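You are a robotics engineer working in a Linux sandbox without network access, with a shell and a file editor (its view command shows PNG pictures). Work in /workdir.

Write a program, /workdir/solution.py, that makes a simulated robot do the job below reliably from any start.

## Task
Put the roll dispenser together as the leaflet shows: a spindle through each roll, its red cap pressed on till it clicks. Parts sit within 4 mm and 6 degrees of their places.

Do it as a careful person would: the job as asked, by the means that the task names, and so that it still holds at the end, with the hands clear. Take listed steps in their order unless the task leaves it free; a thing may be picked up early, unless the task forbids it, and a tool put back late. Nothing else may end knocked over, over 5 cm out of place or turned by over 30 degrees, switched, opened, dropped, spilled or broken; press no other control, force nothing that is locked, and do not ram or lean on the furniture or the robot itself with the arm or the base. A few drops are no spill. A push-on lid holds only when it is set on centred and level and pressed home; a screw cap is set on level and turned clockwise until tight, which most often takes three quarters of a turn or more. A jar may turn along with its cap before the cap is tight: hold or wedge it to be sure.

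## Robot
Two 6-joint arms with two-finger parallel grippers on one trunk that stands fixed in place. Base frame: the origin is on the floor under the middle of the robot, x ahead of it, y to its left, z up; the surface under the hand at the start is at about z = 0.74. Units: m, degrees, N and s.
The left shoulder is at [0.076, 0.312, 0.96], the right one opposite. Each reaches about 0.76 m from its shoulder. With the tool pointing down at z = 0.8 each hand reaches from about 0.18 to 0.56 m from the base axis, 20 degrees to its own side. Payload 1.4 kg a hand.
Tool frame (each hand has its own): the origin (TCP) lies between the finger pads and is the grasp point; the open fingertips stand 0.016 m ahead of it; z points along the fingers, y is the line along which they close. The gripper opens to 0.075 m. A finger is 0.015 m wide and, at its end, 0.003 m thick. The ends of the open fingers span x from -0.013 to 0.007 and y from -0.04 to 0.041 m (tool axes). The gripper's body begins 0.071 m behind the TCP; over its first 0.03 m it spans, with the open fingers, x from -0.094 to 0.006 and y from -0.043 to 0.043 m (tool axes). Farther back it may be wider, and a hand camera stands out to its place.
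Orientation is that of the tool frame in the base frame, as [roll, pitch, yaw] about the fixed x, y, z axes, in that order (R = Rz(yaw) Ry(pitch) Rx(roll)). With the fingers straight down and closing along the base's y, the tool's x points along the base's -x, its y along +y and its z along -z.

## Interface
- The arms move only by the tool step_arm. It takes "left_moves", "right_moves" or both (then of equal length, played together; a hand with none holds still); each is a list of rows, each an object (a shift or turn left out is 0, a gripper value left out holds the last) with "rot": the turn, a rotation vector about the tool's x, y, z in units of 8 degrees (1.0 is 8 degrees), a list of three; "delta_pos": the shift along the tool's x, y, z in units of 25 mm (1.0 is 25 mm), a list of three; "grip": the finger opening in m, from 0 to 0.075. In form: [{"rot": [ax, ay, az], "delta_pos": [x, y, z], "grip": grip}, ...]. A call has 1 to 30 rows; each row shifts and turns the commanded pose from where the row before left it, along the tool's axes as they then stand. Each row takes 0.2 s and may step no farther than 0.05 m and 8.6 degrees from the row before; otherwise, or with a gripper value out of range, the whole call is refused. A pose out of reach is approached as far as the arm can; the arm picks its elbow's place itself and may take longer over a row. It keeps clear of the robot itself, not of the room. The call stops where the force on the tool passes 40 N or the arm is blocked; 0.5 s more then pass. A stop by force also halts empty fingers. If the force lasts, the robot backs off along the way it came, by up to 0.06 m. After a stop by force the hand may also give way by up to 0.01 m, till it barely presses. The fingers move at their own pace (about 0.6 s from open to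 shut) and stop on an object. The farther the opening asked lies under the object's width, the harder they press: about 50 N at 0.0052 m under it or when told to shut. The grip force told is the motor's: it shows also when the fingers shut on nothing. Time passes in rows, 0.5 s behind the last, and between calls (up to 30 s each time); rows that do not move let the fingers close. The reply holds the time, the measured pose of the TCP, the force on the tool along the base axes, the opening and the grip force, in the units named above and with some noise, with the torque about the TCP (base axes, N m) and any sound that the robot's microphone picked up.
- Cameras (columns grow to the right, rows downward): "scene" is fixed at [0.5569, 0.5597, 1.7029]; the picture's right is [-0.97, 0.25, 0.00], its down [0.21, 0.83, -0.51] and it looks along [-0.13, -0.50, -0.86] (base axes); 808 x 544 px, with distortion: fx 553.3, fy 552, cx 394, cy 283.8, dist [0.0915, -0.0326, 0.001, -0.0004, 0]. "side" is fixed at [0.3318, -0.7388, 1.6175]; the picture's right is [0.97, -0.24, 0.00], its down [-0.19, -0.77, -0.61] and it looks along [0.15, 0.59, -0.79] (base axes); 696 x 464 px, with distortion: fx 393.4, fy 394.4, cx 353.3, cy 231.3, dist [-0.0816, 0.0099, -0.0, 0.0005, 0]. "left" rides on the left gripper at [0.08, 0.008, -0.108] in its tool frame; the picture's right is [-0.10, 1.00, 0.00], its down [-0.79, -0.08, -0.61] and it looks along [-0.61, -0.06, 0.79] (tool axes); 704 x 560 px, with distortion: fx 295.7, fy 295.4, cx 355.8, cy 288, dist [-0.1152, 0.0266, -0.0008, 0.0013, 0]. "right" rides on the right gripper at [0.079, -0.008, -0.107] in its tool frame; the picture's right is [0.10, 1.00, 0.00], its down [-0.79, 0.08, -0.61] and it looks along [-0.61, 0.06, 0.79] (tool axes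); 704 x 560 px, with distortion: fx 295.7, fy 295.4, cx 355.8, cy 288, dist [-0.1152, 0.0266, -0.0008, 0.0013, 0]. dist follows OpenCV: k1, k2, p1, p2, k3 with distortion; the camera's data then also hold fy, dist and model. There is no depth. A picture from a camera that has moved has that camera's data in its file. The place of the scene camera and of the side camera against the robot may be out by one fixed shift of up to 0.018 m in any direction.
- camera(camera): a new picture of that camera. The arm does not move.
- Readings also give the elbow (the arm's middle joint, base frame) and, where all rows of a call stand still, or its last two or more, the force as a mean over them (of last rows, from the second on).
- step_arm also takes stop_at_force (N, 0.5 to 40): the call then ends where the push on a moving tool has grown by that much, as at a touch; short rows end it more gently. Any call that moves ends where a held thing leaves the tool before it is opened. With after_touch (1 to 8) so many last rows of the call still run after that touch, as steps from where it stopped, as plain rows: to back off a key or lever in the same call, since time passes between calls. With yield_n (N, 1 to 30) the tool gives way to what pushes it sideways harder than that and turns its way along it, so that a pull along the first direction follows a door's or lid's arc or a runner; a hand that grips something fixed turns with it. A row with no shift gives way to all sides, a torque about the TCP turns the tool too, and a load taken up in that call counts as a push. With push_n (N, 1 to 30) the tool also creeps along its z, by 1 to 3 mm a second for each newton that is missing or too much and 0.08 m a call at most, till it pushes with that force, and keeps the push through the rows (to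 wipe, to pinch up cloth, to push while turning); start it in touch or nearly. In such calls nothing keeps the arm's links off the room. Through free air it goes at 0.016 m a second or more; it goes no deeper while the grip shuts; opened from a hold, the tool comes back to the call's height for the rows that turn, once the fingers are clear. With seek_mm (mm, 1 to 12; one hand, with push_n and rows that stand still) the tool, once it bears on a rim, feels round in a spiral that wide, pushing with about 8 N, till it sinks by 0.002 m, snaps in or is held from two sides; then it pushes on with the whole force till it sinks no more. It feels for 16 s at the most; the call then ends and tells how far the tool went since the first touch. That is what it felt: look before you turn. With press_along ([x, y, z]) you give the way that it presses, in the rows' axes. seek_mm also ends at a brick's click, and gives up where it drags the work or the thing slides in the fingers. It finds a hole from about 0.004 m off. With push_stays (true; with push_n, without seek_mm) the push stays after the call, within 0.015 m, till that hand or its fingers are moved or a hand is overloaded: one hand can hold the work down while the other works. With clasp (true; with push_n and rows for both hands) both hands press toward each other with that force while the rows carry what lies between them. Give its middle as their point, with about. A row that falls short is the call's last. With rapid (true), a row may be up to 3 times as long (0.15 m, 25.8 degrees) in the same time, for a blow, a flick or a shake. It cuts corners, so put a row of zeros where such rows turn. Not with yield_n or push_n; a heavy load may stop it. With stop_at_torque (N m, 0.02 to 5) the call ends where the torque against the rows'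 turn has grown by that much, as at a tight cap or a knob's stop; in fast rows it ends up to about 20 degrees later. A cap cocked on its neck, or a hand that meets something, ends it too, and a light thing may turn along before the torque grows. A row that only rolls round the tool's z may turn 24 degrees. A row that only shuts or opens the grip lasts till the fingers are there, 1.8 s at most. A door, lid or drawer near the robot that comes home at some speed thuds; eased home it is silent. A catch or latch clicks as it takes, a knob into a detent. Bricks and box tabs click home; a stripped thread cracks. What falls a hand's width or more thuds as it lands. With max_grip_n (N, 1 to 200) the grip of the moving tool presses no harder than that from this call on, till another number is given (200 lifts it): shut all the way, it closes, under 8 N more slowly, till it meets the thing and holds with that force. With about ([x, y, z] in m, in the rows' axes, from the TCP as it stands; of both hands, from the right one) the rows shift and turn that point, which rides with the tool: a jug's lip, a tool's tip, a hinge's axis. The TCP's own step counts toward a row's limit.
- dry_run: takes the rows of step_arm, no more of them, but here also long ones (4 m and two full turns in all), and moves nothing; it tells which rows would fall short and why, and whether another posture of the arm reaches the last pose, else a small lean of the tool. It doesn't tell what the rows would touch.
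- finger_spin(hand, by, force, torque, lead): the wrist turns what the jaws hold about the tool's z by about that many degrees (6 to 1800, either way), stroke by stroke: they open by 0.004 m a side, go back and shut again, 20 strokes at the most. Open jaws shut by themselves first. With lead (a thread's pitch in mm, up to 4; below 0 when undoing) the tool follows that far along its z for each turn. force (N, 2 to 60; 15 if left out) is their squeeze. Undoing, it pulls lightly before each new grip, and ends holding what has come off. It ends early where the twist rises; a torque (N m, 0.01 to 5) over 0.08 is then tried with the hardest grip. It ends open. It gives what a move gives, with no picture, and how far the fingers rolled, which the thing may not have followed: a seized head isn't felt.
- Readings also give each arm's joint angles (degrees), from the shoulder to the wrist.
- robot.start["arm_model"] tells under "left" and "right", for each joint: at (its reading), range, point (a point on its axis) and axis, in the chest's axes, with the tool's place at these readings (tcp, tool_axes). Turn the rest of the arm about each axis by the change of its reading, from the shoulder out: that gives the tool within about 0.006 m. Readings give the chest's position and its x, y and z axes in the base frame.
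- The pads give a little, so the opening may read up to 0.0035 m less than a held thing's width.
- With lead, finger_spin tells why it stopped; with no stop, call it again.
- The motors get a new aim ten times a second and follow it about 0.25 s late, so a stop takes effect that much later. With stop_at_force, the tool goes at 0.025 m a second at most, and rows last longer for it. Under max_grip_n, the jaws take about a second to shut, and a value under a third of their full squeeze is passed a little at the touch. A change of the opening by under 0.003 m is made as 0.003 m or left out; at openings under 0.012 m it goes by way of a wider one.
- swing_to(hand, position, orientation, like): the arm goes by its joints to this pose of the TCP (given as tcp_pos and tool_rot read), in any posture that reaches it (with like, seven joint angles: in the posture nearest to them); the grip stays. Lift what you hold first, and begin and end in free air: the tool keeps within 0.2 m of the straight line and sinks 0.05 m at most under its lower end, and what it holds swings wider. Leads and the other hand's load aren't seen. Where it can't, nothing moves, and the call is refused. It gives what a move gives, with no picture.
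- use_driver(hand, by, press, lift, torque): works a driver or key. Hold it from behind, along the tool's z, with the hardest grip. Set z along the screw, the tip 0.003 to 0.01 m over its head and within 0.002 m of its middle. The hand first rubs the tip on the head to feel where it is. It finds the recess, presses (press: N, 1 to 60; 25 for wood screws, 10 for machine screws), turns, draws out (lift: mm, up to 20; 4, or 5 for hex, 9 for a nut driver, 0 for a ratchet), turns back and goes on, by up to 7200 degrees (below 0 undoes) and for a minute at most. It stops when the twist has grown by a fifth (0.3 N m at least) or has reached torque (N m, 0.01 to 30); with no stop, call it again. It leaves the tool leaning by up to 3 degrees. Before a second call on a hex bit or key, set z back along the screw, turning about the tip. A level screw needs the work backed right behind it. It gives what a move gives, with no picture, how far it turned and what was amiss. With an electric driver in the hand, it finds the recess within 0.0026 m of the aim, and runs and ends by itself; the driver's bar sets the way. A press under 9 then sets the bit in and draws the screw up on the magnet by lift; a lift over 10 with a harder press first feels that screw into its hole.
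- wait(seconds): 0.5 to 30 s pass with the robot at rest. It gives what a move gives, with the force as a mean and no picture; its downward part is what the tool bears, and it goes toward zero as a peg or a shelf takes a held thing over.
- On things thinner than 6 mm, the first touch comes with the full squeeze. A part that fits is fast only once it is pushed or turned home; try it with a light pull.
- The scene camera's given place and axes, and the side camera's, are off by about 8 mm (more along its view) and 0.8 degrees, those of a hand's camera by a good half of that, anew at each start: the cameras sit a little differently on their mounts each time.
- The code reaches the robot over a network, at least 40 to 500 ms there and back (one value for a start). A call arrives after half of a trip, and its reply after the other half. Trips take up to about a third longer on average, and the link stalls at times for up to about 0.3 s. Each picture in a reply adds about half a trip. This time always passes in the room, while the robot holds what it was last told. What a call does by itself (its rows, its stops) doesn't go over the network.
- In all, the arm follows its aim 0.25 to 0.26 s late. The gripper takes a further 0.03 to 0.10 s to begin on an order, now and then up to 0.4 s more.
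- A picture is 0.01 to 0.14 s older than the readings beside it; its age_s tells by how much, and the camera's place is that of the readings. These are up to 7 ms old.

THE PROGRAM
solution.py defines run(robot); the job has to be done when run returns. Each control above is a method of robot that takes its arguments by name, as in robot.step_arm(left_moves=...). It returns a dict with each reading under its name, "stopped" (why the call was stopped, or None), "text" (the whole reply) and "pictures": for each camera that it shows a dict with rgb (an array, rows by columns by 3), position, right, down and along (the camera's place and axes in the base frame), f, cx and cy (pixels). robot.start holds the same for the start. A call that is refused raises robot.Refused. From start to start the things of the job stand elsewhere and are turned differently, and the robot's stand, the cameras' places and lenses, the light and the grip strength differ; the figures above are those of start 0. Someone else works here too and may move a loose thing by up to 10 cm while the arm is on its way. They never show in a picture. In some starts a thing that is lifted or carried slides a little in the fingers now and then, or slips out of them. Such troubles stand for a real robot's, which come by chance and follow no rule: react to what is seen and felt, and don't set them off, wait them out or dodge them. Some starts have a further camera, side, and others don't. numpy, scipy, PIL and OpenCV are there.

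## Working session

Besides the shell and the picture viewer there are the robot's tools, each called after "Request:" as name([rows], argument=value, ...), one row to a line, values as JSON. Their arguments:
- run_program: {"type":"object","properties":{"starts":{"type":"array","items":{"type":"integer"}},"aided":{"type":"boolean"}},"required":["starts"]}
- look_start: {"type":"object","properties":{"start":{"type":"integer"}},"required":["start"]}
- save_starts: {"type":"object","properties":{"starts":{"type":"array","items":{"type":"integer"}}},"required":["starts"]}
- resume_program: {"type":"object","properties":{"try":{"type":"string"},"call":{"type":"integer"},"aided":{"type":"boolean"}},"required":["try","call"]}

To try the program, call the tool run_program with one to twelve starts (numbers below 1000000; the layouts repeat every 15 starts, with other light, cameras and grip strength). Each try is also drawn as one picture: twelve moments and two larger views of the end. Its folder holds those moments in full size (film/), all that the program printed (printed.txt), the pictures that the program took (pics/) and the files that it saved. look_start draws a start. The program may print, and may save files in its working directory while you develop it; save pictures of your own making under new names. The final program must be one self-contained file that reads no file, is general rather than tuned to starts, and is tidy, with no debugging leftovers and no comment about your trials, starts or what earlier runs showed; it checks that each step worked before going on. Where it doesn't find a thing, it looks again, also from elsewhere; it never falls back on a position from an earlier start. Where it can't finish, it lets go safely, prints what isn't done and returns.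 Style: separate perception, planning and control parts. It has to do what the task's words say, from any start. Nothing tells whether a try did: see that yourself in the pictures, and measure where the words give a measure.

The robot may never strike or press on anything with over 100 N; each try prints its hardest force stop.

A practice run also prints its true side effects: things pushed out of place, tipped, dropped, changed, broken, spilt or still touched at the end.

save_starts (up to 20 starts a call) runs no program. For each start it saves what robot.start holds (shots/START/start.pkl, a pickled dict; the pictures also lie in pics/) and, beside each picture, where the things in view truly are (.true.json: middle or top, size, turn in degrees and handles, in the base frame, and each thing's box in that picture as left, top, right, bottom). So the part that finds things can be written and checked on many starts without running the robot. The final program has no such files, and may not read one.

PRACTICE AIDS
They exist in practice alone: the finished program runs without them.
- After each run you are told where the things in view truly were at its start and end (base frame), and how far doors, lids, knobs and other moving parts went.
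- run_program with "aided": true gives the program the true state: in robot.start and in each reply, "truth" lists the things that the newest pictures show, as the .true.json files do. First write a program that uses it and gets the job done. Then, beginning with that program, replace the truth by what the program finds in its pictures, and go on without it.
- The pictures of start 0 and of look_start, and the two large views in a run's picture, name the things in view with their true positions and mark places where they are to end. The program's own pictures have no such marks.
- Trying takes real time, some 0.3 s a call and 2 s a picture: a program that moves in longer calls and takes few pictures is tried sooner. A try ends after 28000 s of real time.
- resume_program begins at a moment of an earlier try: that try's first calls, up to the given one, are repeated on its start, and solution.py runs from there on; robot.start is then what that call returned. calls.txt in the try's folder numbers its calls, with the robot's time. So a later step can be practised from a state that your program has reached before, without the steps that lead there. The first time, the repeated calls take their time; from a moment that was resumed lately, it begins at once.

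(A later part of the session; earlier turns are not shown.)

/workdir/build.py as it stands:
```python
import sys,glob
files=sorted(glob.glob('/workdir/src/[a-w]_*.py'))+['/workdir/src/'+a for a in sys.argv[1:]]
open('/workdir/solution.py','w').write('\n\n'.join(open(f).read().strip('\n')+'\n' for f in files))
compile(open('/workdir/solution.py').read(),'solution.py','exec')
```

```bash
cd /workdir && cat src/i_arms.py src/h_work.py
```

```text
# ======================================================================================
# Control
# ======================================================================================
class Trouble(Exception):
    """A step didn't work; the message says what was seen or felt."""


Push = namedtuple('Push', 'force point')
NO_PUSH = Push(np.zeros(3), np.zeros(3))
TOOL_POINTS = ((0, 0, 0), (0.05, 0, 0), (0, 0.05, 0))


class Arms:
    """Moves the tools to where they truly are to be, and keeps the belief's readings fresh.

    The joints are springs: to bear a load, each motor's aim has to lead its joint by some angle.
    """
    ROW_TIME, ROW_TURN, ROW_SHIFT = 0.2, 8 * DEG, 0.025

    def __init__(self, robot, belief):
        self.robot, self.belief = robot, belief
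        self.push, self.clicks = dict.fromkeys(HANDS, NO_PUSH), 0
        self.take(robot.start)
        self.aim = dict(belief.read_joints)

    def take(self, reply):
        self.reply = reply
        self.clicks += any(word in str(reply.get('heard')) for word in ('snap', 'click'))
        for hand in HANDS:
            self.belief.set_reading(hand, self.reading(hand))
            self.belief.opening[hand] = reply[f'{hand}_width']

    def reading(self, hand):
        R = Rotation.from_euler('xyz', self.reply[f'{hand}_tool_rot'], degrees=True).as_matrix()
        return pose(self.reply[f'{hand}_tcp_pos'], R)

    def push_lead(self, hand, q):
        """The lead that makes the tool exert its push."""
        T, points, axes = chain(q)
        return np.cross(axes, apply(T, self.push[hand].point) - points) @ self.push[hand].force / JOINT_STIFFNESS

    def spare_lead(self, hand):
        """The lead beyond that, which friction and unknown loads take up."""
        q = self.belief.read_joints[hand]
        return self.aim[hand] - q - self.push_lead(hand, q)

    def aims(self, hand, joints, speed, ease=False):
        """The motors' aims, row by row, that go through these true joint angles; with ease they shed the spare lead."""
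        way = np.vstack([self.belief.joints(hand), *joints]) - self.belief.local[f'joints {hand}']
        way = np.vstack([way[0], *(joint_line(a, b, 2 * DEG) for a, b in zip(way, way[1:]))])
        way += [self.push_lead(hand, q) for q in way] + np.outer(np.linspace(1, 1 - ease, len(way)), self.spare_lead(hand))
        way[1:] = np.clip(way[1:], JOINT_LOW + (0, 0, ELBOW_KINK, 0, 0, 0), JOINT_HIGH)
        poses = [chain(q)[0] for q in way]
        twists = np.array([twist_between(a, b) for a, b in zip(poses, poses[1:])])
        shares = np.maximum(norm(twists[:, :3], axis=1) / (speed * self.ROW_TIME),
                            norm(twists[:, 3:], axis=1) / (self.ROW_TURN * min(1, speed / 0.15)))
        clock = np.r_[0, np.cumsum(shares + 1e-9)]
        ticks = np.linspace(0, clock[-1], int(clock[-1]) + 2)[1:]
        return list(np.transpose([np.interp(ticks, clock, q) for q in way.T]))

    def rows(self, hand, aims):
        poses = [chain(q)[0] for q in [self.aim[hand], *aims]]
        steps = [inverse(a) @ b for a, b in zip(poses, poses[1:])]
        return [{'rot': list(turn_vector(step[:3, :3]) / self.ROW_TURN),
                 'delta_pos': list(step[:3, 3] / self.ROW_SHIFT)} for step in steps]

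    def play(self, aims, grips=None, **options):
        """Moves one hand or both through their aims; returns why they were stopped, if they were."""
        count = max(map(len, aims.values()))
        aims = {hand: own + own[-1:] * (count - len(own)) for hand, own in aims.items()}
        for first in range(0, count, 30):
            moves = {f'{hand}_moves': self.rows(hand, own[first:first + 30]) for hand, own in aims.items()}
            for hand, opening in (grips or {}).items():
                moves[f'{hand}_moves'][0]['grip'] = opening
            try:
                self.take(self.robot.step_arm(**moves, **options))
            except self.robot.Refused as refusal:
                raise Trouble(f'a move was refused: {refusal}') from None
            stopped = self.reply['stopped']
            if stopped:
                self.take(self.robot.wait(seconds=1))
            for hand, own in aims.items():
                self.aim[hand] = self.belief.read_joints[hand] if stopped else own[:first + 30][-1]
                self.push[hand] = NO_PUSH if stopped else self.push[hand]
            self.check_loads()
            if stopped:
                return stopped
        return None

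    def check_loads(self):
        for hand in HANDS:
            load = self.belief.load(hand)
            if load and self.belief.opening[hand] < 0.6 * HOLDS[load].width:
                self.belief.forget(load)
                raise Trouble(f'the {load} is no longer in the {hand} hand')

    def joints_for(self, hand, tools):
        joints, room = self.belief.joints_for(hand, tools)
        if np.min(room) < min(self.belief.joints_for(hand, self.belief.pose(hand))[1], 0) - 1.5 * DEG:
            raise Trouble(f'the {hand} hand cannot reach there')
        return joints

    def way_to(self, hand, tool, opening=None):
        return plan_way(self.belief, hand, self.joints_for(hand, tool), max(self.belief.opening[hand], opening or 0))

    def travel(self, hand, way, opening=None, speed=0.22):
        """Goes through the air along a planned way."""
        empty = not self.belief.load(hand)
        stopped = self.play({hand: self.aims(hand, way, speed, empty)}, None if opening is None else {hand: opening})
        if stopped:
            raise Trouble(f'the {hand} hand was stopped on its way: {stopped}')
        if empty and np.abs(self.spare_lead(hand)).max() > 1.2 * DEG:
            self.aim[hand] = self.belief.read_joints[hand]

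    def line(self, hand, *tools, speed=0.08, ease=False):
        """Goes along straight lines through the poses."""
        corners = [self.belief.pose(hand), *tools]
        poses = [T for a, b in zip(corners, corners[1:]) for T in line_of_poses(a, b, 0.01)]
        stopped = self.play({hand: self.aims(hand, self.joints_for(hand, poses), speed, ease)})
        if stopped:
            raise Trouble(f'the {hand} hand was stopped: {stopped}')

    def miss(self, hand, tool, points=TOOL_POINTS):
        """How far the worst of these points of the tool's frame is from where the pose would have it."""
        return norm(apply(self.belief.pose(hand), points) - apply(tool, points), axis=1).max()

    def settle(self, hand, tool, tolerance=1.5 * MM, points=TOOL_POINTS[:1]):
        """Works off what the soft joints fall short by."""
        for _ in range(3):
            if self.miss(hand, tool, points) > tolerance:
                self.line(hand, tool)

    def exert(self, pushes):
        """Changes the hands' pushes (forces in the base frame, at points of the tools) without moving them."""
        aims = {}
        for hand, push in pushes.items():
            spare, q = self.spare_lead(hand), self.belief.read_joints[hand]
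            self.push[hand] = push
            aims[hand] = list(joint_line(self.aim[hand], q + spare + self.push_lead(hand, q), 2 * DEG))
        return self.play(aims)

    def grip(self, hand, opening, force=200):
        self.play({hand: [self.aim[hand]]}, {hand: opening}, max_grip_n=force)
        return self.belief.opening[hand]
# ======================================================================================
# Planning: how each part is held, and where it goes
# ======================================================================================
SPINDLE_STOP, SPINDLE_HOME, SPINDLE_START, CAP_HOME, CAP_START = 0.002, 0.004, 0.258, -0.127, -0.152
BAR_SEAT = pose((0, PEG_ROW, PLATE_TOP + 0.011))
ABOVE = 0.05
Hold = namedtuple('Hold', 'width opening force')
HOLDS = {'frame': Hold(0.008, 0.03, 200), 'bar': Hold(0.02, 0.036, 200),
         **dict.fromkeys(ROLLS, Hold(0.044, 0.058, 20)), **dict.fromkeys(SPINDLES + CAPS, Hold(0.027, 0.044, 200))}


def end_grasps(side, table):
    """Grasps of a knob or cap in which the fingers point toward the frame but stay off its wall."""
    poses = [grasp_pose(side * along * MM, side * pitch * DEG, flip, 0.006) for along, pitch, flip, _ in table]
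    return Grasps(np.array(poses), np.array(table)[:, 3])


def wall_grasps():
    """The frame is drawn by the tooth of a wall that is nearest to its middle."""
    grasps = grasps_of([0], range(-30, 31, 10), 0.0)
    teeth = [pose((side * 0.109, -0.008, 0.04), turn(EZ * np.pi / 2)) for side in (1, -1)]
    return Grasps(np.vstack([tooth @ grasps.poses for tooth in teeth]), np.tile(grasps.costs, 2))


KNOB_GRASPS = end_grasps(1, [(125.5, 25, 0, 0), (130, 33, 1, 0.3), (124.5, 16, 0, 0.2), (128, 40, 1, 0.6),
                             (124, 6, 0, 0.5), (124.5, -5, 0, 0.9), (126.5, 33, 0, 1)])
CAP_GRASPS = end_grasps(-1, [(2, 33, 1, 0), (6, 33, 0, 0.3), (1.5, 22, 1, 0.3), (4, 40, 0, 0.6),
                             (1.5, 10, 1, 0.7), (1.5, -2, 1, 1.2), (2.5, 42, 1, 1.3)])
# The hands and grasps that fit a part, and the wider choice of grasps that serves to shift it.
FITTING = {'frame': (HANDS, wall_grasps()), 'bar': (HANDS, grasps_of((-25, 0, 25), range(-27, 28, 9), 0.012)),
           **dict.fromkeys(ROLLS, (HANDS, grasps_of(range(-30, 31, 15), range(-36, 37, 9), 0.008))),
           **dict.fromkeys(SPINDLES, (['right'], KNOB_GRASPS)), **dict.fromkeys(CAPS, (['left'], CAP_GRASPS))}
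SHIFTING = {'bar': grasps_of(range(-80, 81, 20), range(-45, 46, 9), 0.009, 40),
            **dict.fromkeys(ROLLS, grasps_of(range(-80, 81, 20), range(-45, 46, 9), 0.008)),
            **dict.fromkeys(SPINDLES, grasps_of([123], range(-36, 37, 9), 0.006, 200)),
            **dict.fromkeys(CAPS, grasps_of([0], range(-45, 46, 9), 0.006))}


def on_axis(cradle, x=0.0, up=0.0):
    """A pose on a cradle's axis, in the frame's own axes."""
    return pose((x, CRADLES[cradle], AXIS_HEIGHT + up))


def spindle_pose(cradle, x, knob_up, tip_up):
    """The same for a spindle whose two ends ride so much above the axis."""
    slope = (knob_up - tip_up) / (KNOB_FACE + SPINDLE_HALF)
    return on_axis(cradle, x, tip_up + slope * SPINDLE_HALF) @ spun(EY * -slope)


def with_tip_moved(spindle, shift):
    """A spindle's pose, swung about its knob."""
    knob = apply(spindle, EX * KNOB_FACE)
    return pose(knob) @ spun(np.cross(shift, EX) / (KNOB_FACE + SPINDLE_HALF)) @ pose(-knob) @ spindle


def pick_station(belief, name):
    """Where a thing lies now; the bar can be taken a little askew, as the jaws then square it."""
    most_lean = 0 if name == 'frame' else 18 if name == 'bar' else 42
    opening = 0.053 if name in ROLLS and belief.parent[name] == 'frame' else HOLDS[name].opening
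    lifts = (0,) if most_lean == 0 else (0, 3, 6, 9) if name in ROLLS else (0, 3, 6) if name == 'bar' else (0, 2, 4)
    return round_station([[levelled(belief.pose(name))]], [0], opening, (), most_lean, lifts)


def seat_station(belief, name, seat):
    """A roll or the bar is lowered onto its seat in the frame, either way round."""
    places = [belief.pose('frame') @ seat @ way_round for way_round in BOTH_WAYS]
    opening, most_lean = (0.026, 0) if name == 'bar' else (0.053, 42)
    return round_station([[T, shifted(T, EZ * ABOVE)] for T in places], [0, 0], opening, (name,), most_lean)


# A spindle's way, from home back to where it sets out: its x, and how far its tip rides above the axis.
# The tip enters the near slot high, sinks to its bottom to meet the roll's core, and rises for the far slot.
LANE_STOPS = np.array([(4, 0.5), (13, 4), (22, 5.5), (41, 5.5), (110, 3), (170, 1), (213, -1),
                       (227, -2), (239, -2.5), (239, 8.5), (258, 8.5)]) * MM
Lane = namedtuple('Lane', 'home past_far_slot in_far_slot before_far_slot deep midway entered at_core sunk in_slot start raised')


def lane_station(belief, name, cradle):
    """The poses of that way; the knob rides high where it has to."""
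    frame, rows, costs = belief.pose('frame'), [], []
    space = Space(belief, 'right', (name, 'frame', *ROLLS))
    for rise in (0, 1, 2):
        knob_ups = np.interp(LANE_STOPS[:, 0], (0.01, 0.04, 0.16), (0.001, 0.002 + 0.002 * rise, 0.002 + 0.007 * rise))
        row = [frame @ spindle_pose(cradle, x, knob_up, tip_up) for (x, tip_up), knob_up in zip(LANE_STOPS, knob_ups)]
        rows.append(row + [shifted(row[-1], EZ * 0.035)])
        costs.append(0.3 * rise + narrowness(space.gaps(row, thing_skin(belief.shapes[name])).min()))
    return round_station(rows, costs, 0.042, (name,), 30)


def cap_station(belief, name, cradle):
    places = [belief.pose('frame') @ on_axis(cradle, x, up) for x, up in ((CAP_HOME, 0), (CAP_START, 0), (CAP_START, 0.03))]
    return round_station([places], [0], 0.042, (name, belief.seated(SPINDLES, cradle)), 30)


def plan_hook(belief, name):
    """A hand, and the two poses between which its shut fingers draw a long thing nearer."""
    bar, radius = levelled(belief.pose(name)), belief.shapes[name].high[1] / MM
    bar = bar if bar[:2, 1] @ (bar[:2, 3] - shoulder('left' if bar[1, 3] > 0 else 'right')[:2]) > 0 else bar @ HALF_TURN
    table = lattice((-70, 0, 70), radius + np.arange(8, 33, 4), (-6, -2, 2, 5), range(20, 56, 5), (0, 15, 165, 180, 195, 345))
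    poses = [pose(np.array([x, y, z]) * MM) @ pose(R=turn(EX * lean * DEG) @ turn(EZ * spin * DEG) @ TOOL_DOWN)
             @ pose(EZ * -0.016) for x, y, z, lean, spin in table]
    clear = Space(belief, 'right').hand_gaps(bar @ poses, 0.0, far=0.008) > 2 * MM
    grasps = Grasps(np.array(poses)[clear], (table[:, 1] / 20 + table[:, 2] / 4 + table[:, 3] / 30)[clear])
    row = [bar @ pose(EY * -way) for way in (0, 0.04, 0.075)]
    choice = choose_grasp(belief, HANDS, grasps, [Station(np.array([row]), np.zeros(1), 0.0, (name,))])
    return choice and (choice.hand, row[0] @ choice.grasp, row[-1] @ choice.grasp)


# ======================================================================================
# Planning: room to work in
# ======================================================================================
# Areas in the frame's own axes (middle, half size): under the frame, at the spindles' way in,
# along all of their lane, and where the caps are pressed on.
FOOTPRINT = (0.0, 0.0), (0.113, 0.104)
GATE = (0.143, 0.016), (0.03, 0.088)
LANE = (0.265, 0.016), (0.152, 0.088)
CAP_SIDE = (-0.185, 0.016), (0.075, 0.088)
LEANS = (-22, -11, 0, 11, 22)
Slide = namedtuple('Slide', 'cost way in_the_way')


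def outside(areas, sites, points):
    """How far points stay outside the areas of a frame at one site or at many."""
    local = (points[..., :2] - sites[..., None, :2, 3]) @ sites[..., :2, :2]
    return np.min([(np.abs(local - middle) - half).max(-1) for middle, half in areas], 0)


def inside_table(belief, points):
    low, high = belief.table_top
    return np.minimum(points[..., :2] - low, high - points[..., :2]).min(-1)


def ground_plan(belief, names):
    points = np.vstack([apply(belief.pose(name), thing_skin(belief.shapes[name])) for name in names] + [np.zeros((1, 3))])
    points = points[points[:, 2] < TABLE + 0.12]
    return points[np.unique(np.round(points[:, :2] / 0.012), axis=0, return_index=True)[1]]


def lying_about(belief, names):
    return [name for name in names if belief.knows(name) and belief.parent[name] is None]


def fixtures(belief):
    """What stays where it is: the leaflet, the rest and the spindles on it."""
    return lying_about(belief, ('leaflet', 'rest')) + belief.children('rest')


def frame_gaps(belief, sites, names):
    """How far the things stay from a frame at each of the sites."""
    return outside([FOOTPRINT], sites, ground_plan(belief, names)).min(-1)


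def edge_gaps(belief, sites):
    """How far its corners stay inside the table's edge and in front of the robot's platform."""
    corners = np.swapaxes(sites[..., :3, :3] @ lattice((-0.113, 0.113), (-0.104, 0.104), [0]).T + sites[..., :3, 3:], -1, -2)
    return np.minimum(inside_table(belief, corners) + 0.025, corners[..., 0] - 0.165).min(-1)


def in_lanes(belief, sites, name):
    """Whether a thing lies where the spindles or the caps come in."""
    return (outside([LANE, CAP_SIDE], sites, ground_plan(belief, [name])).min(-1) < 0.015) & (name not in ROLLS)


def loose_things(belief):
    return lying_about(belief, (*ROLLS, *SPINDLES, *CAPS, 'bar'))


def rooms_along(belief, hands, rows, grasps, leans=LEANS):
    """The joints' least room along rows of poses, for each hand and grasp, at the lean that suits it best."""
    tools = np.array([[spun(EX * lean * DEG) @ grasp for grasp in grasps] for lean in leans])
    slant = 18 * DEG * (1 + tools[:, :, 2, 2])
    return np.concatenate([(belief.joints_for(hand, rows[..., None, None, :, :] @ tools)[1].min(-3) - slant).max(-2)
                           for hand in hands], -1)


def fitting_rooms(belief, name, sites):
    """The same for fitting a part: by site of the frame, by cradle that it may go to, and by hand and grasp."""
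    if name in SPINDLES + CAPS:
        xs = (CAP_HOME, CAP_START) if name in CAPS else (SPINDLE_HOME, 0.09, 0.18, SPINDLE_START)
        rows = [[on_axis(cradle, x, 0.01) for x in xs] for cradle in (0, 2)]
    else:
        seat = BAR_SEAT if name == 'bar' else on_axis(ROLLS.index(name))
        rows = [[seat, shifted(seat, EZ * HOVER)]]
    hands, grasps = FITTING[name]
    return rooms_along(belief, hands, sites[:, None, None] @ rows, usual_grasps(grasps), LEANS if name in SPINDLES + CAPS else [0])


def work_costs(belief, sites):
    """How near to their limits the joints come at each site of the frame, and how many parts need two grasps."""
    rooms, costs = [], np.zeros(len(sites))
    for names in (SPINDLES, CAPS, ['bar'], ROLLS[:1]):
        hands, grasps = FITTING[names[0]]
        fits = fitting_rooms(belief, names[0], sites)
        rooms.append(fits.max(2).min(1))
        for name in filter(belief.knows, names):
            picks = rooms_along(belief, hands, belief.pose(name)[None], usual_grasps(grasps))
            costs += 0.8 * ramp(np.minimum(fits, picks).max(2), 7 * DEG, 0).mean(1)
    room = np.min(rooms, 0)
    return np.where(room > DEG, costs + 4 * ramp(room, 14 * DEG, DEG) ** 2, np.inf)


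def site_costs(belief, sites):
    """What speaks against doing the job at each site: the table's edge, fixtures, and the arms' reach."""
    fixed = ground_plan(belief, fixtures(belief))
    gap, gate, lane = (outside(areas, sites, fixed).min(1) for areas in ([FOOTPRINT], [GATE, CAP_SIDE], [LANE]))
    gap = np.minimum(gap, edge_gaps(belief, sites))
    costs = 3 * ramp(gap, 0.045, 0.015) ** 2 + 3 * ramp(gate, 0.05, 0.0) ** 2 + ramp(lane, 0.025, 0.0)
    costs[(gap < 0.015) | (gate < 0)] = np.inf
    for batch in np.array_split(np.flatnonzero(np.isfinite(costs)), 10):
        costs[batch] += work_costs(belief, sites[batch])
    return costs + 0.3 * sum(in_lanes(belief, sites, name) for name in loose_things(belief))


def plan_slide(belief, site):
    """The best way to slide the frame to a site, round a corner if need be, and what has to be shifted first."""
    start = belief.pose('frame')
    short = wrap(heading(site) - heading(start))
    angles = [short] + [short - np.copysign(2 * np.pi, short)] * bool(abs(short) > 120 * DEG)
    table = lattice(*[np.arange(-3, 4) * 0.035] * 2, (0.05, 0.5, 0.95), angles)
    corners = np.c_[(start[:2, 3] + site[:2, 3]) / 2 + table[:, :2], table[:, 2] * table[:, 3]]
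    ends = np.c_[np.tile(site[:2, 3], (len(table), 1)), table[:, 3]]
    states = np.concatenate([np.linspace(np.r_[start[:2, 3], 0], corners, 11), np.linspace(corners, ends, 11)[1:]])
    ways = flat_pose(states[..., 0], states[..., 1], TABLE, heading(start) + states[..., 2])

    def judged(gaps, least):
        return (gaps < min(gaps[0, 0] - 3 * MM, least)).any(0), 2 * (ramp(gaps, 0.035, 0.01) ** 2).mean(0)
    blocked, costs = judged(np.minimum(frame_gaps(belief, ways, fixtures(belief)), edge_gaps(belief, ways)), 0.014)
    costs += np.where(blocked, np.inf, 1.5 * norm(np.diff(states, axis=0) * (1, 1, 0.1), axis=2).sum(0))
    hits = {}
    for name in loose_things(belief):
        hits[name], tight = judged(frame_gaps(belief, ways, [name]), 0.02)
        costs += np.where(hits[name], 0.7, tight)
    best = np.argmin(costs)
    return Slide(costs[best], ways[:, best], [name for name in hits if hits[name][best]])


def slide_station(slide):
    """All of a slide or, where no one grasp can follow it that far, its first part."""
    rows = [slide.way[np.linspace(last, 0, 21).round().astype(int)] for last in (20, 15, 11, 7)]
    costs = np.array([0, 3, 3.5, 4]) + (0 if np.isfinite(slide.cost) else np.inf)
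    return Station(np.array(rows), costs, HOLDS['frame'].opening, ('frame', *slide.in_the_way))


def choose_site(belief):
    """Where the frame had best stand, so that one hand can work at each of its ends."""
    now = belief.pose('frame')
    x, y, yaw = lattice(range(320, 531, 15), range(-260, 381, 20), range(-120, -59, 6)).T
    sites = np.vstack([[now], flat_pose(x * MM, y * MM, TABLE, yaw * DEG)])
    costs = site_costs(belief, sites)
    guesses = costs + 1.5 * norm(sites[:, :2, 3] - now[:2, 3], axis=1)
    guesses += 0.7 * sum(frame_gaps(belief, sites, [name]) < 0.02 for name in loose_things(belief))
    tried, best = [], (costs[0] - 0.4, now)
    for k in np.argsort(guesses):
        if guesses[k] >= best[0] or len(tried) > 15:
            break
        if all(norm(sites[k, :2, 3] - place) > 0.025 for place in tried):
            tried.append(sites[k, :2, 3])
            slide = plan_slide(belief, sites[k])
            stations = [pick_station(belief, 'frame')._replace(skip=slide.in_the_way), slide_station(slide)]
            if costs[k] + slide.cost < best[0] and choose_grasp(belief, *FITTING['frame'], stations):
                best = costs[k] + slide.cost, sites[k]
    return best[1]


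def free_spots(belief, name, sites):
    """Poses of a thing on the table that are clear of the work at the frame's sites, and their room."""
    shape = belief.shapes[name]
    x, y, yaw = lattice(range(250, 581, 30), range(-600, 601, 30), range(0, 360, 30)).T
    spots = flat_pose(x * MM, y * MM, 0, yaw * DEG) @ stance(name)
    axis = spots[:, None, :3, 3] + spots[:, None, :3, 0] * np.linspace(shape.low[0], shape.high[0], 9)[:, None]
    others = ground_plan(belief, [other for other in belief.known() if other != name and belief.parent[other] not in HANDS])
    gaps = [cKDTree(others[:, :2]).query(axis[..., :2])[0], inside_table(belief, axis) - 0.01, axis[..., 0] - 0.18]
    gaps += [outside([FOOTPRINT], site, axis) - 0.015 for site in sites]
    for area, parts in ((LANE, SPINDLES), (GATE, CAPS), (CAP_SIDE, CAPS)):
        if name not in ROLLS and any(belief.parent.get(part) != 'frame' for part in parts):
            gaps.append(outside([area], sites[-1], axis))
    gap = np.min(gaps, (0, 2)) - shape.high[1]
    return spots[gap > 0.024], gap[gap > 0.024]


def spot_station(belief, name, sites, targets=()):
    """The best free spots to which a thing can be brought, and from which it can go on to the frame.

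    The frame is to stand at the last of the sites; the targets, where known, are the thing's stations there.
    """
    def linked(hands, grasps, elsewhere):
        rooms = [rooms_along(belief, hands, spots[:, None], backed(grasps, way), [0]) for way in (0, HOVER)]
        return np.min(rooms, 0) - 5 * np.maximum(min(elsewhere.max(), 7 * DEG) - elsewhere, 0)
    now, (spots, gap) = belief.pose(name), free_spots(belief, name, sites)
    if belief.parent[name] in HANDS:
        there = linked([belief.parent[name]], upright_grasp(belief.local[name])[None], np.zeros(1))
    else:
        grasps = usual_grasps(SHIFTING[name])
        there = linked(HANDS, grasps, rooms_along(belief, HANDS, levelled(now)[None], grasps))
    hands, grasps = FITTING[name][0], usual_grasps(FITTING[name][1])
    fits = fitting_rooms(belief, name, sites[-1][None])[0].min(0)
    if targets:
        choices = [choose_grasp(belief, [hand], one_grasp(grasp), targets) for hand in hands for grasp in grasps]
        fits = np.array([(8 - choice.cost if choice else -20) * DEG for choice in choices])
    onward = linked(hands, grasps, fits)
    way = norm(spots[:, :2, 3] - now[:2, 3], axis=1)
    costs = 2 * ramp(gap, 0.06, 0.024) ** 2 + 1.5 * way + 3 * (way < 0.06) * (spots[:, :3, 0] @ now[:3, 0] > 0.9)
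    costs += 2 * ramp(onward.max(1), 14 * DEG, 0) ** 2 + 10 * ramp(onward.max(1), 2 * DEG, -30 * DEG)
    order = np.argsort(costs + 12 * ramp(there.max(1), 6 * DEG, -10 * DEG))
    yaws = np.arctan2(spots[order, 1, 0], spots[order, 0, 0]).round(2)
    best = order[sorted({*range(16), *(k for yaw in set(yaws) for k in np.flatnonzero(yaws == yaw)[:2])})]
    tools = spots[best] @ grasps[onward[best].argmax(1) % len(grasps)]
    tight = ramp(Space(belief, hands[0], (name,)).hand_gaps(tools, HOLDS[name].opening, 9), 0.012, 0.002)
    rows = [[spots[k], shifted(spots[k], EZ * ABOVE)] for k in best]
    return round_station(rows, costs[best] + 5 * tight, HOLDS[name].opening, (name,), 0 if name == 'bar' else 18)
```

```bash
cd /workdir && python3 build.py x_dev.py && cp -r src old/src_g && wc -l solution.py
```

```text
2728 solution.py
```

Request:
run_program(starts=[30,32,33,35,40,36], aided=true)

```text
start 30: the program ran to its end; ended at 976 s after 552 calls; force stops 0; side effects: none; picture: runs/012_start30/film.png
truly, at the start (base frame, m): dispenser frame middle [0.329, 0.037, 0.769], turned -177.0 degrees; baking paper refill middle [0.369, 0.314, 0.762], turned -93.0 degrees; cling film refill middle [0.723, 0.286, 0.762], turned 14.0 degrees; food bag refill middle [0.569, -0.042, 0.762], turned 27.0 degrees; spindle middle [0.414, -0.312, 0.761], turned 3.0 degrees; spindle middle [0.474, -0.309, 0.761], turned 3.0 degrees; spindle middle [0.534, -0.306, 0.761], turned 3.0 degrees; guide bar middle [0.509, -0.533, 0.751], turned 171.0 degrees; end cap middle [0.521, 0.275, 0.754], turned 19.0 degrees; end cap middle [0.437, 0.347, 0.754], turned -22.0 degrees; end cap middle [0.567, 0.385, 0.754], turned -16.0 degrees; spindle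 rest middle [0.473, -0.298, 0.752], turned -87.0 degrees
truly, at the end (base frame, m): dispenser frame middle [0.394, 0.032, 0.769], turned -86.0 degrees; baking paper refill middle [0.351, 0.029, 0.776], turned 95.0 degrees; cling film refill middle [0.411, 0.034, 0.776], turned -86.0 degrees; food bag refill middle [0.47, 0.038, 0.776], turned 95.0 degrees; spindle middle [0.35, 0.024, 0.776], turned 4.0 degrees; spindle middle [0.47, 0.033, 0.776], turned 4.0 degrees; spindle middle [0.41, 0.029, 0.776], turned 4.0 degrees; guide bar middle [0.305, 0.026, 0.765], turned -86.0 degrees; end cap middle [0.34, 0.155, 0.776], turned 4.0 degrees; end cap middle [0.46, 0.164, 0.776], turned 4.0 degrees; end cap middle [0.4, 0.159, 0.776], turned 4.0 degrees; spindle rest middle [0.483, -0.339, 0.752], turned -88.0 degrees; foil sample middle [0.298, -0.799, 0.751], turned -2.0 degrees
truly, parts that move: sample box inner wall turns from 90 (shut) to 0 (open) degrees: -0 at the start, -0 to -0 on the way, -0 at the end; sample box wall top turns from 90 (shut) to 0 (open) degrees: -0 at the start, -0 to -0 on the way, -0 at the end
  call 216
Trying again: the spindle 2 does not line up with the frame
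The dispenser is put together.

start 32: the program ran to its end; ended at 559 s after 351 calls; force stops 0; side effects: none; picture: runs/012_start32/film.png
truly, at the start (base frame, m): dispenser frame middle [0.553, -0.029, 0.769], turned -92.0 degrees; baking paper refill middle [0.525, 0.208, 0.762], turned -81.0 degrees; cling film refill middle [0.623, 0.236, 0.762], turned -83.0 degrees; food bag refill middle [0.371, 0.251, 0.762], turned -165.0 degrees; spindle middle [0.435, -0.303, 0.761], turned -9.0 degrees; spindle middle [0.494, -0.312, 0.761], turned -9.0 degrees; spindle middle [0.554, -0.322, 0.761], turned -9.0 degrees; guide bar middle [0.625, -0.56, 0.751], turned -145.0 degrees; end cap middle [0.426, 0.34, 0.754], turned -4.0 degrees; end cap middle [0.352, 0.467, 0.754], turned 13.0 degrees; end cap middle [0.479, 0.381, 0.754], turned -37.0 degrees; spindle rest middle [0.496, -0.301, 0.752], turned -99.0 degrees
truly, at the end (base frame, m): dispenser frame middle [0.347, 0.043, 0.769], turned -81.0 degrees; baking paper refill middle [0.302, 0.037, 0.776], turned 98.0 degrees; cling film refill middle [0.362, 0.045, 0.776], turned 99.0 degrees; food bag refill middle [0.421, 0.055, 0.776], turned 98.0 degrees; spindle middle [0.363, 0.041, 0.776], turned 9.0 degrees; spindle middle [0.304, 0.033, 0.776], turned 8.0 degrees; spindle middle [0.422, 0.051, 0.776], turned 8.0 degrees; guide bar middle [0.258, 0.031, 0.765], turned -82.0 degrees; end cap middle [0.284, 0.162, 0.776], turned 8.0 degrees; end cap middle [0.343, 0.171, 0.776], turned 9.0 degrees; end cap middle [0.403, 0.18, 0.776], turned 8.0 degrees; spindle rest middle [0.496, -0.301, 0.752], turned -99.0 degrees; foil sample middle [0.298, -0.799, 0.751],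 turned -2.0 degrees
truly, parts that move: sample box inner wall turns from 90 (shut) to 0 (open) degrees: -0 at the start, -0 to -0 on the way, -0 at the end; sample box left front ear turns from 90 (shut) to 0 (open) degrees: -0 at the start, -0 to -0 on the way, -0 at the end
The dispenser is put together.

start 33: the program ran to its end; ended at 612 s after 402 calls; force stops 0; side effects: none; picture: runs/012_start33/film.png
truly, at the start (base frame, m): dispenser frame middle [0.506, 0.087, 0.769], turned -82.0 degrees; baking paper refill middle [0.491, 0.339, 0.762], turned -90.0 degrees; cling film refill middle [0.724, 0.385, 0.762], turned 4.0 degrees; food bag refill middle [0.351, 0.334, 0.762], turned 161.0 degrees; spindle middle [0.437, -0.209, 0.761], turned 2.0 degrees; spindle middle [0.497, -0.207, 0.761], turned 2.0 degrees; spindle middle [0.557, -0.205, 0.761], turned 2.0 degrees; guide bar middle [0.723, -0.259, 0.751], turned -79.0 degrees; end cap middle [0.44, 0.494, 0.754], turned -30.0 degrees; end cap middle [0.472, 0.552, 0.754], turned 35.0 degrees; end cap middle [0.603, 0.529, 0.754], turned -7.0 degrees; spindle rest middle [0.496, -0.196, 0.752], turned -88.0 degrees; foil sample middle [0.298, -0.699, 0.751], turned -2.0 degrees; paper sample middle [0.473, -0.704, 0.751], turned 3.0 degrees
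truly, at the end (base frame, m): dispenser frame middle [0.358, 0.125, 0.769], turned -82.0 degrees; baking paper refill middle [0.314, 0.12, 0.776], turned 97.0 degrees; cling film refill middle [0.374, 0.128, 0.776], turned -82.0 degrees; food bag refill middle [0.433, 0.137, 0.776], turned 98.0 degrees; spindle middle [0.374, 0.123, 0.776], turned -172.0 degrees; spindle middle [0.433, 0.13, 0.776], turned 8.0 degrees; spindle middle [0.315, 0.115, 0.776], turned 8.0 degrees; guide bar middle [0.27, 0.114, 0.765], turned 98.0 degrees; end cap middle [0.416, 0.26, 0.776], turned 8.0 degrees; end cap middle [0.297, 0.245, 0.776], turned 8.0 degrees; end cap middle [0.357, 0.253, 0.776], turned 8.0 degrees; foil sample middle [0.298, -0.699, 0.751], turned -2.0 degrees; spindle rest middle [0.497, -0.196, 0.752], turned -88.0 degrees; paper sample middle [0.473, -0.704, 0.751], turned 3.0 degrees
  call 89
Trying again: the brown roll is no longer in the left hand
The dispenser is put together.

start 35: the program ran to its end; ended at 725 s after 405 calls; force stops 0; side effects: none; picture: runs/012_start35/film.png
truly, at the start (base frame, m): dispenser frame middle [0.359, -0.227, 0.769], turned 93.0 degrees; baking paper refill middle [0.553, -0.114, 0.762], turned -92.0 degrees; cling film refill middle [0.62, -0.061, 0.762], turned -91.0 degrees; food bag refill middle [0.466, 0.202, 0.762], turned -178.0 degrees; spindle middle [0.351, -0.517, 0.761], turned -24.0 degrees; spindle middle [0.406, -0.541, 0.761], turned -24.0 degrees; spindle middle [0.461, -0.566, 0.761], turned -24.0 degrees; guide bar middle [0.542, -0.806, 0.751], turned 177.0 degrees; end cap middle [0.345, 0.057, 0.754], turned -23.0 degrees; end cap middle [0.445, 0.137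, 0.754], turned 17.0 degrees; end cap middle [0.571, 0.088, 0.754], turned -6.0 degrees; red label screen middle [0.457, 0.475, 0.746], turned -85.0 degrees; spindle rest middle [0.41, -0.531, 0.752], turned -114.0 degrees; yellow label screen middle [0.542, 0.497, 0.746], turned -93.0 degrees
truly, at the end (base frame, m): dispenser frame middle [0.356, -0.175, 0.769], turned -82.0 degrees; baking paper refill middle [0.314, -0.181, 0.776], turned 98.0 degrees; cling film refill middle [0.373, -0.172, 0.776], turned 98.0 degrees; food bag refill middle [0.433, -0.165, 0.776], turned 98.0 degrees; spindle middle [0.314, -0.185, 0.776], turned 8.0 degrees; spindle middle [0.373, -0.178, 0.776], turned 8.0 degrees; spindle middle [0.433, -0.169, 0.776], turned 8.0 degrees; guide bar middle [0.269, -0.187, 0.765], turned -82.0 degrees; end cap middle [0.356, -0.048, 0.776], turned 8.0 degrees; end cap middle [0.415, -0.039, 0.776], turned 8.0 degrees; end cap middle [0.296, -0.055, 0.776], turned -172.0 degrees; spindle rest middle [0.41, -0.531, 0.752], turned -114.0 degrees; red label screen middle [0.457, 0.475, 0.746], turned -85.0 degrees; yellow label screen middle [0.542, 0.497, 0.746], turned -93.0 degrees
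  call 311
Trying again: the left hand was stopped on its way: stopped in row 9 (left hand): the arm was blocked; the commanded pose is now the measured one
The dispenser is put together.

start 40: the program ran to its end; ended at 411 s after 199 calls; force stops 0; side effects: none; picture: runs/012_start40/film.png
truly, at the start (base frame, m): dispenser frame middle [0.453, 0.291, 0.769], turned -1.0 degrees; baking paper refill middle [0.514, 0.548, 0.762], turned -84.0 degrees; cling film refill middle [0.685, 0.565, 0.762], turned 178.0 degrees; food bag refill middle [0.371, 0.569, 0.762], turned 38.0 degrees; spindle middle [0.331, 0.006, 0.761], turned -15.0 degrees; spindle middle [0.389, -0.01, 0.761], turned -15.0 degrees; spindle middle [0.447, -0.025, 0.761], turned -15.0 degrees; guide bar middle [0.616, -0.249, 0.751], turned -17.0 degrees; end cap middle [0.331, 0.69, 0.754], turned 30.0 degrees; end cap middle [0.521, 0.765, 0.754], turned -18.0 degrees; end cap middle [0.597, 0.634, 0.754], turned -19.0 degrees; spindle rest middle [0.391, 0.001, 0.752], turned -105.0 degrees
truly, at the end (base frame, m): dispenser frame middle [0.331, 0.375, 0.769], turned -95.0 degrees; baking paper refill middle [0.287, 0.378, 0.776], turned 85.0 degrees; cling film refill middle [0.347, 0.373, 0.776], turned 86.0 degrees; food bag refill middle [0.406, 0.368, 0.776], turned -95.0 degrees; spindle middle [0.332, 0.007, 0.761], turned -16.0 degrees; spindle middle [0.39, -0.01, 0.761], turned -16.0 degrees; spindle middle [0.448, -0.026, 0.761], turned 164.0 degrees; guide bar middle [0.616, -0.249, 0.751], turned -17.0 degrees; end cap middle [0.331, 0.69, 0.754], turned 30.0 degrees; end cap middle [0.521, 0.765, 0.754], turned -18.0 degrees;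 end cap middle [0.597, 0.634, 0.754], turned -19.0 degrees; foil sample middle [0.298, -0.499, 0.751], turned -2.0 degrees; paper sample middle [0.473, -0.504, 0.751], turned 3.0 degrees; sample box inner wall middle [0.388, -0.619, 0.741], turned to -0.0 degrees (shut 90.0, open 0.0); sample box wall top middle [0.388, -0.65, 0.741], turned to -0.0 degrees (shut 90.0, open 0.0); sample box right front ear middle [0.251, -0.682, 0.741], turned to -0.0 degrees (shut 90.0, open 0.0)
truly, parts that move: sample box inner wall turns from 90 (shut) to 0 (open) degrees: -0 at the start, -0 to -0 on the way, -0 at the end; sample box right front ear turns from 90 (shut) to 0 (open) degrees: -0 at the start, -0 to -0 on the way, -0 at the end; sample box wall top turns from 90 (shut) to 0 (open) degrees: -0 at the start, -0 to -0 on the way, -0 at the end; sample box front wall turns from 90 (shut) to 0 (open) degrees: -0 at the start, -0 to -0 on the way, -0 at the end
  call 128
Trying again: the left hand did not get hold of the spindle 1
  call 141
Trying again: the left hand did not get hold of the spindle 1
  call 155
Trying again: the left hand did not get hold of the spindle 1
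  call 167
Trying again: the left hand did not get hold of the spindle 1
  call 179
Trying again: the left hand did not get hold of the spindle 1
  call 192
Trying again: the left hand did not get hold of the spindle 1
Not done: fitting spindle 1, fitting spindle 2, fitting spindle 3, fitting cap 1, fitting cap 2, fitting cap 3, fitting the guide bar

start 36: the program ran to its end; ended at 670 s after 336 calls; force stops 0; side effects: none; picture: runs/012_start36/film.png
truly, at the start (base frame, m): dispenser frame middle [0.53, 0.171, 0.769], turned -94.0 degrees; baking paper refill middle [0.519, 0.413, 0.762], turned -86.0 degrees; cling film refill middle [0.676, 0.454, 0.762], turned -53.0 degrees; food bag refill middle [0.32, 0.315, 0.762], turned 86.0 degrees; spindle middle [0.401, -0.125, 0.761], turned 8.0 degrees; spindle middle [0.461, -0.117, 0.761], turned 8.0 degrees; spindle middle [0.52, -0.109, 0.761], turned 8.0 degrees; guide bar middle [0.643, -0.167, 0.751], turned -91.0 degrees; end cap middle [0.321, 0.555, 0.754], turned -22.0 degrees; end cap middle [0.321, 0.619, 0.754], turned 15.0 degrees; end cap middle [0.5, 0.619, 0.754], turned 30.0 degrees; foil sample middle [0.298, -0.599, 0.751], turned -2.0 degrees; paper sample middle [0.473, -0.604, 0.751], turned 3.0 degrees; spindle rest middle [0.459, -0.106, 0.752], turned -82.0 degrees; sample box inner wall middle [0.388, -0.719, 0.741], turned to -0.0 degrees (shut 90.0, open 0.0); sample box wall top middle [0.388, -0.75, 0.741], turned to -0.0 degrees (shut 90.0, open 0.0)
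truly, at the end (base frame, m): dispenser frame middle [0.325, 0.215, 0.769], turned -78.0 degrees; baking paper refill middle [0.283, 0.206, 0.776], turned -78.0 degrees; cling film refill middle [0.341, 0.218, 0.776], turned 102.0 degrees; food bag refill middle [0.4, 0.232, 0.776], turned -78.0 degrees; spindle middle [0.342, 0.214, 0.776], turned 13.0 degrees; spindle middle [0.284, 0.202, 0.776], turned 12.0 degrees; spindle middle [0.4, 0.227, 0.776], turned 12.0 degrees; guide bar middle [0.238, 0.196, 0.765], turned -78.0 degrees; end cap middle [0.313, 0.342, 0.776], turned 13.0 degrees; end cap middle [0.373, 0.355, 0.776], turned 12.0 degrees; end cap middle [0.256, 0.33, 0.776], turned 12.0 degrees; foil sample middle [0.298, -0.599, 0.751], turned -2.0 degrees; paper sample middle [0.473, -0.604, 0.751], turned 3.0 degrees; sample box inner wall middle [0.388, -0.719, 0.741], turned to -0.0 degrees (shut 90.0, open 0.0); sample box wall top middle [0.388, -0.75, 0.741], turned to -0.0 degrees (shut 90.0, open 0.0); sample box right front ear middle [0.251, -0.782, 0.741], turned to -0.0 degrees (shut 90.0, open 0.0)
truly, parts that move: sample box inner wall turns from 90 (shut) to 0 (open) degrees: -0 at the start, -0 to -0 on the way, -0 at the end; sample box wall top turns from 90 (shut) to 0 (open) degrees: -0 at the start, -0 to -0 on the way, -0 at the end; sample box right front ear turns from 90 (shut) to 0 (open) degrees: -0 at the start, -0 to -0 on the way, -0 at the end
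The dispenser is put together.
```

```bash
cd /workdir; for s in 30 32 33 35 36 40; do echo "## $s"; grep -n "====\|TROUBLE\|END" runs/012_start$s/trace.txt | cut -c1-220; done
```

```text
## 30
17:==== place_frame() after call 16 t40
18:==== place_frame() after call 16 t40
32:==== place_frame() after call 29 t81
46:==== seat_roll(0,) after call 42 t108
63:==== seat_roll(1,) after call 58 t138
82:==== seat_roll(2,) after call 76 t171
99:==== fit_spindle() after call 92 t204
132:==== adjust('brown roll', 2, 0.0) after call 124 t257
148:==== fit_spindle() after call 139 t281
226:TROUBLE the spindle 2 does not line up with the frame ['attempt', 'method', 'fit_spindle', 'aim_spindle', 'line_up']
240:==== adjust('green roll', 0, 0.0) after call 229 t440
254:==== fit_spindle() after call 242 t463
299:==== fit_spindle() after call 286 t531
401:==== adjust('white roll', 1, 0.0) after call 387 t702
415:==== adjust('spindle 3', 1, 0.002) after call 400 t727
427:==== fit_cap() after call 411 t746
471:==== fit_cap() after call 447 t799
513:==== fit_cap() after call 481 t850
550:==== fit_bar() after call 511 t897
584:==== inspect() after call 544 t952
593:END 552 leaflet:(721,-52,741/-84) frame:-3,5,1/1 rest:2,4,0/0 green:-3,6,0/0 white:-3,5,1/1 brown:-4,4,0/0 bar:-3,3,0/1 s1:-2,5,2/1 s2:-3,6,1/1 s3:-3,5,1/1 c1:-5,5,0/1 c2:-5,4,0/1 c3:-5,6,0/1
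## 32
17:==== place_frame() after call 16 t34
18:==== place_frame() after call 16 t34
37:==== seat_roll(0,) after call 34 t74
56:==== seat_roll(1,) after call 52 t102
76:==== seat_roll(2,) after call 71 t135
92:==== fit_spindle() after call 86 t164
124:==== fit_spindle() after call 117 t210
160:==== fit_spindle() after call 152 t259
220:==== adjust('green roll', 0, 0.0) after call 211 t340
232:==== fit_cap() after call 222 t361
271:==== fit_cap() after call 254 t411
310:==== fit_cap() after call 287 t455
349:==== fit_bar() after call 318 t498
375:==== inspect() after call 343 t540
384:END 351 leaflet:(698,44,740/-89) frame:-6,2,0/-1 rest:-6,0,0/0 green:-5,2,0/0 white:-6,2,0/-1 brown:-6,2,1/0 bar:-6,2,0/0 s1:-5,2,0/-1 s2:-6,3,1/0 s3:-6,1,1/0 c1:-5,2,0/0 c2:-5,3,0/1 c3:-5,2,0/-1
## 33
17:==== place_frame() after call 16 t34
18:==== place_frame() after call 16 t34
32:==== seat_roll(0,) after call 29 t64
51:==== seat_roll(1,) after call 47 t87
83:==== seat_roll(2,) after call 78 t135
94:TROUBLE the brown roll is no longer in the left hand ['attempt', 'method', 'seat_roll', 'fetch', 'lift', 'line', 'play', 'play', 'check_loads']
100:==== seat_roll(2,) after call 94 t158
119:==== fit_spindle() after call 112 t186
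149:==== adjust('brown roll', 2, 0.0) after call 141 t227
160:==== fit_spindle() after call 151 t242
195:==== adjust('white roll', 1, 0.0) after call 185 t286
207:==== fit_spindle() after call 196 t304
245:==== adjust('green roll', 0, 0.0) after call 233 t353
259:==== fit_cap() after call 246 t374
295:==== fit_cap() after call 277 t420
333:==== fit_cap() after call 307 t458
387:==== fit_bar() after call 353 t532
429:==== inspect() after call 394 t594
438:END 402 leaflet:(734,86,741/-92) frame:-4,-3,1/-1 rest:-6,-5,0/0 green:-3,-4,0/-1 white:-4,-3,0/-1 brown:-4,-3,1/0 bar:-5,-3,0/-1 s1:-5,-2,2/179 s2:-3,-4,0/-1 s3:-5,-1,1/-1 c1:-3,-3,0/-1 c2:-3,-3,0/-1 c3:-3,-3,0/-1
## 35
17:==== place_frame() after call 16 t36
18:==== place_frame() after call 16 t36
33:==== place_frame() after call 31 t88
47:==== seat_roll(0,) after call 44 t116
67:==== seat_roll(1,) after call 63 t146
84:==== seat_roll(2,) after call 79 t178
102:==== fit_spindle() after call 96 t210
137:==== fit_spindle() after call 130 t266
170:==== fit_spindle() after call 162 t317
212:==== adjust('green roll', 0, 0.0) after call 204 t384
225:==== adjust('white roll', 1, 0.0) after call 216 t410
236:==== fit_cap() after call 226 t429
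275:==== fit_cap() after call 258 t478
310:==== fit_cap() after call 288 t520
333:TROUBLE the left hand was stopped on its way: stopped in row 9 (left hand): the arm was blocked; the commanded pose is now the measured one ['attempt', 'method', 'fit_cap', 'press_cap', 'go', 'travel']
349:==== fit_cap() after call 326 t587
382:==== adjust('white roll', 1, 0.0) after call 354 t633
394:==== fit_bar() after call 365 t652
428:==== inspect() after call 398 t708
436:END 405 leaflet:(723,-400,741/-76) frame:7,-6,1/-1 rest:1,-8,0/-1 green:6,-7,0/-1 white:6,-5,0/-1 brown:6,-4,0/-1 bar:5,-4,0/-1 s1:7,-4,2/-2 s2:5,-5,1/-1 s3:6,-5,0/-1 c1:8,-5,-1/179 c2:9,-7,-1/-2 c3:7,-5,-1/-2
## 36
17:==== place_frame() after call 16 t45
18:==== place_frame() after call 16 t45
32:==== place_frame() after call 29 t83
45:==== seat_roll(0,) after call 41 t110
61:==== seat_roll(1,) after call 56 t141
81:==== seat_roll(2,) after call 75 t182
99:==== fit_spindle() after call 92 t214
129:==== adjust('brown roll', 2, 0.0) after call 121 t268
140:==== fit_spindle() after call 131 t289
173:==== fit_spindle() after call 163 t350
207:==== fit_cap() after call 196 t409
248:==== fit_cap() after call 229 t468
283:==== fit_cap() after call 258 t518
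319:==== fit_bar() after call 288 t570
346:==== inspect() after call 314 t621
353:==== adjust('white roll', 1, 0.0) after call 320 t634
363:==== inspect() after call 329 t654
371:END 336 leaflet:(739,120,740/-85) frame:23,3,1/1 rest:(482,-104,740/-83) green:22,4,0/0 white:22,4,0/1 brown:22,4,0/1 bar:22,3,0/1 s1:22,4,1/0 s2:22,3,0/1 s3:22,3,1/0 c1:21,3,0/1 c2:22,4,0/0 c3:22,4,0/0
## 40
17:==== place_frame() after call 16 t53
18:==== place_frame() after call 16 t53
32:==== place_frame() after call 29 t86
50:==== seat_roll(0,) after call 47 t122
71:==== seat_roll(1,) after call 67 t154
105:==== seat_roll(2,) after call 100 t217
125:==== fit_spindle() after call 119 t250
135:TROUBLE the left hand did not get hold of the spindle 1 ['attempt', 'method', 'fit_spindle', 'choose_part', 'shift', 'take', 'close_in']
141:==== fit_spindle() after call 133 t277
150:TROUBLE the left hand did not get hold of the spindle 1 ['attempt', 'method', 'fit_spindle', 'choose_part', 'shift', 'take', 'close_in']
156:==== fit_spindle() after call 146 t302
166:TROUBLE the left hand did not get hold of the spindle 1 ['attempt', 'method', 'fit_spindle', 'choose_part', 'shift', 'take', 'close_in']
172:==== fit_spindle() after call 160 t328
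180:TROUBLE the left hand did not get hold of the spindle 1 ['attempt', 'method', 'fit_spindle', 'choose_part', 'shift', 'take', 'close_in']
186:==== fit_spindle() after call 172 t353
194:TROUBLE the left hand did not get hold of the spindle 1 ['attempt', 'method', 'fit_spindle', 'choose_part', 'shift', 'take', 'close_in']
200:==== fit_spindle() after call 184 t378
209:TROUBLE the left hand did not get hold of the spindle 1 ['attempt', 'method', 'fit_spindle', 'choose_part', 'shift', 'take', 'close_in']
217:END 199 leaflet:(673,279,740/-90) frame:5,-3,1/0 rest:(397,-3,740/74) green:5,-3,0/0 white:5,-2,0/0 brown:4,-3,0/0 bar:5,-4,0/-1 s1:10,16,-1/0 s2:10,16,1/-180 s3:10,16,1/-180 c1:6,-2,0/-1 c2:6,-1,0/-1 c3:4,-2,0/1
```

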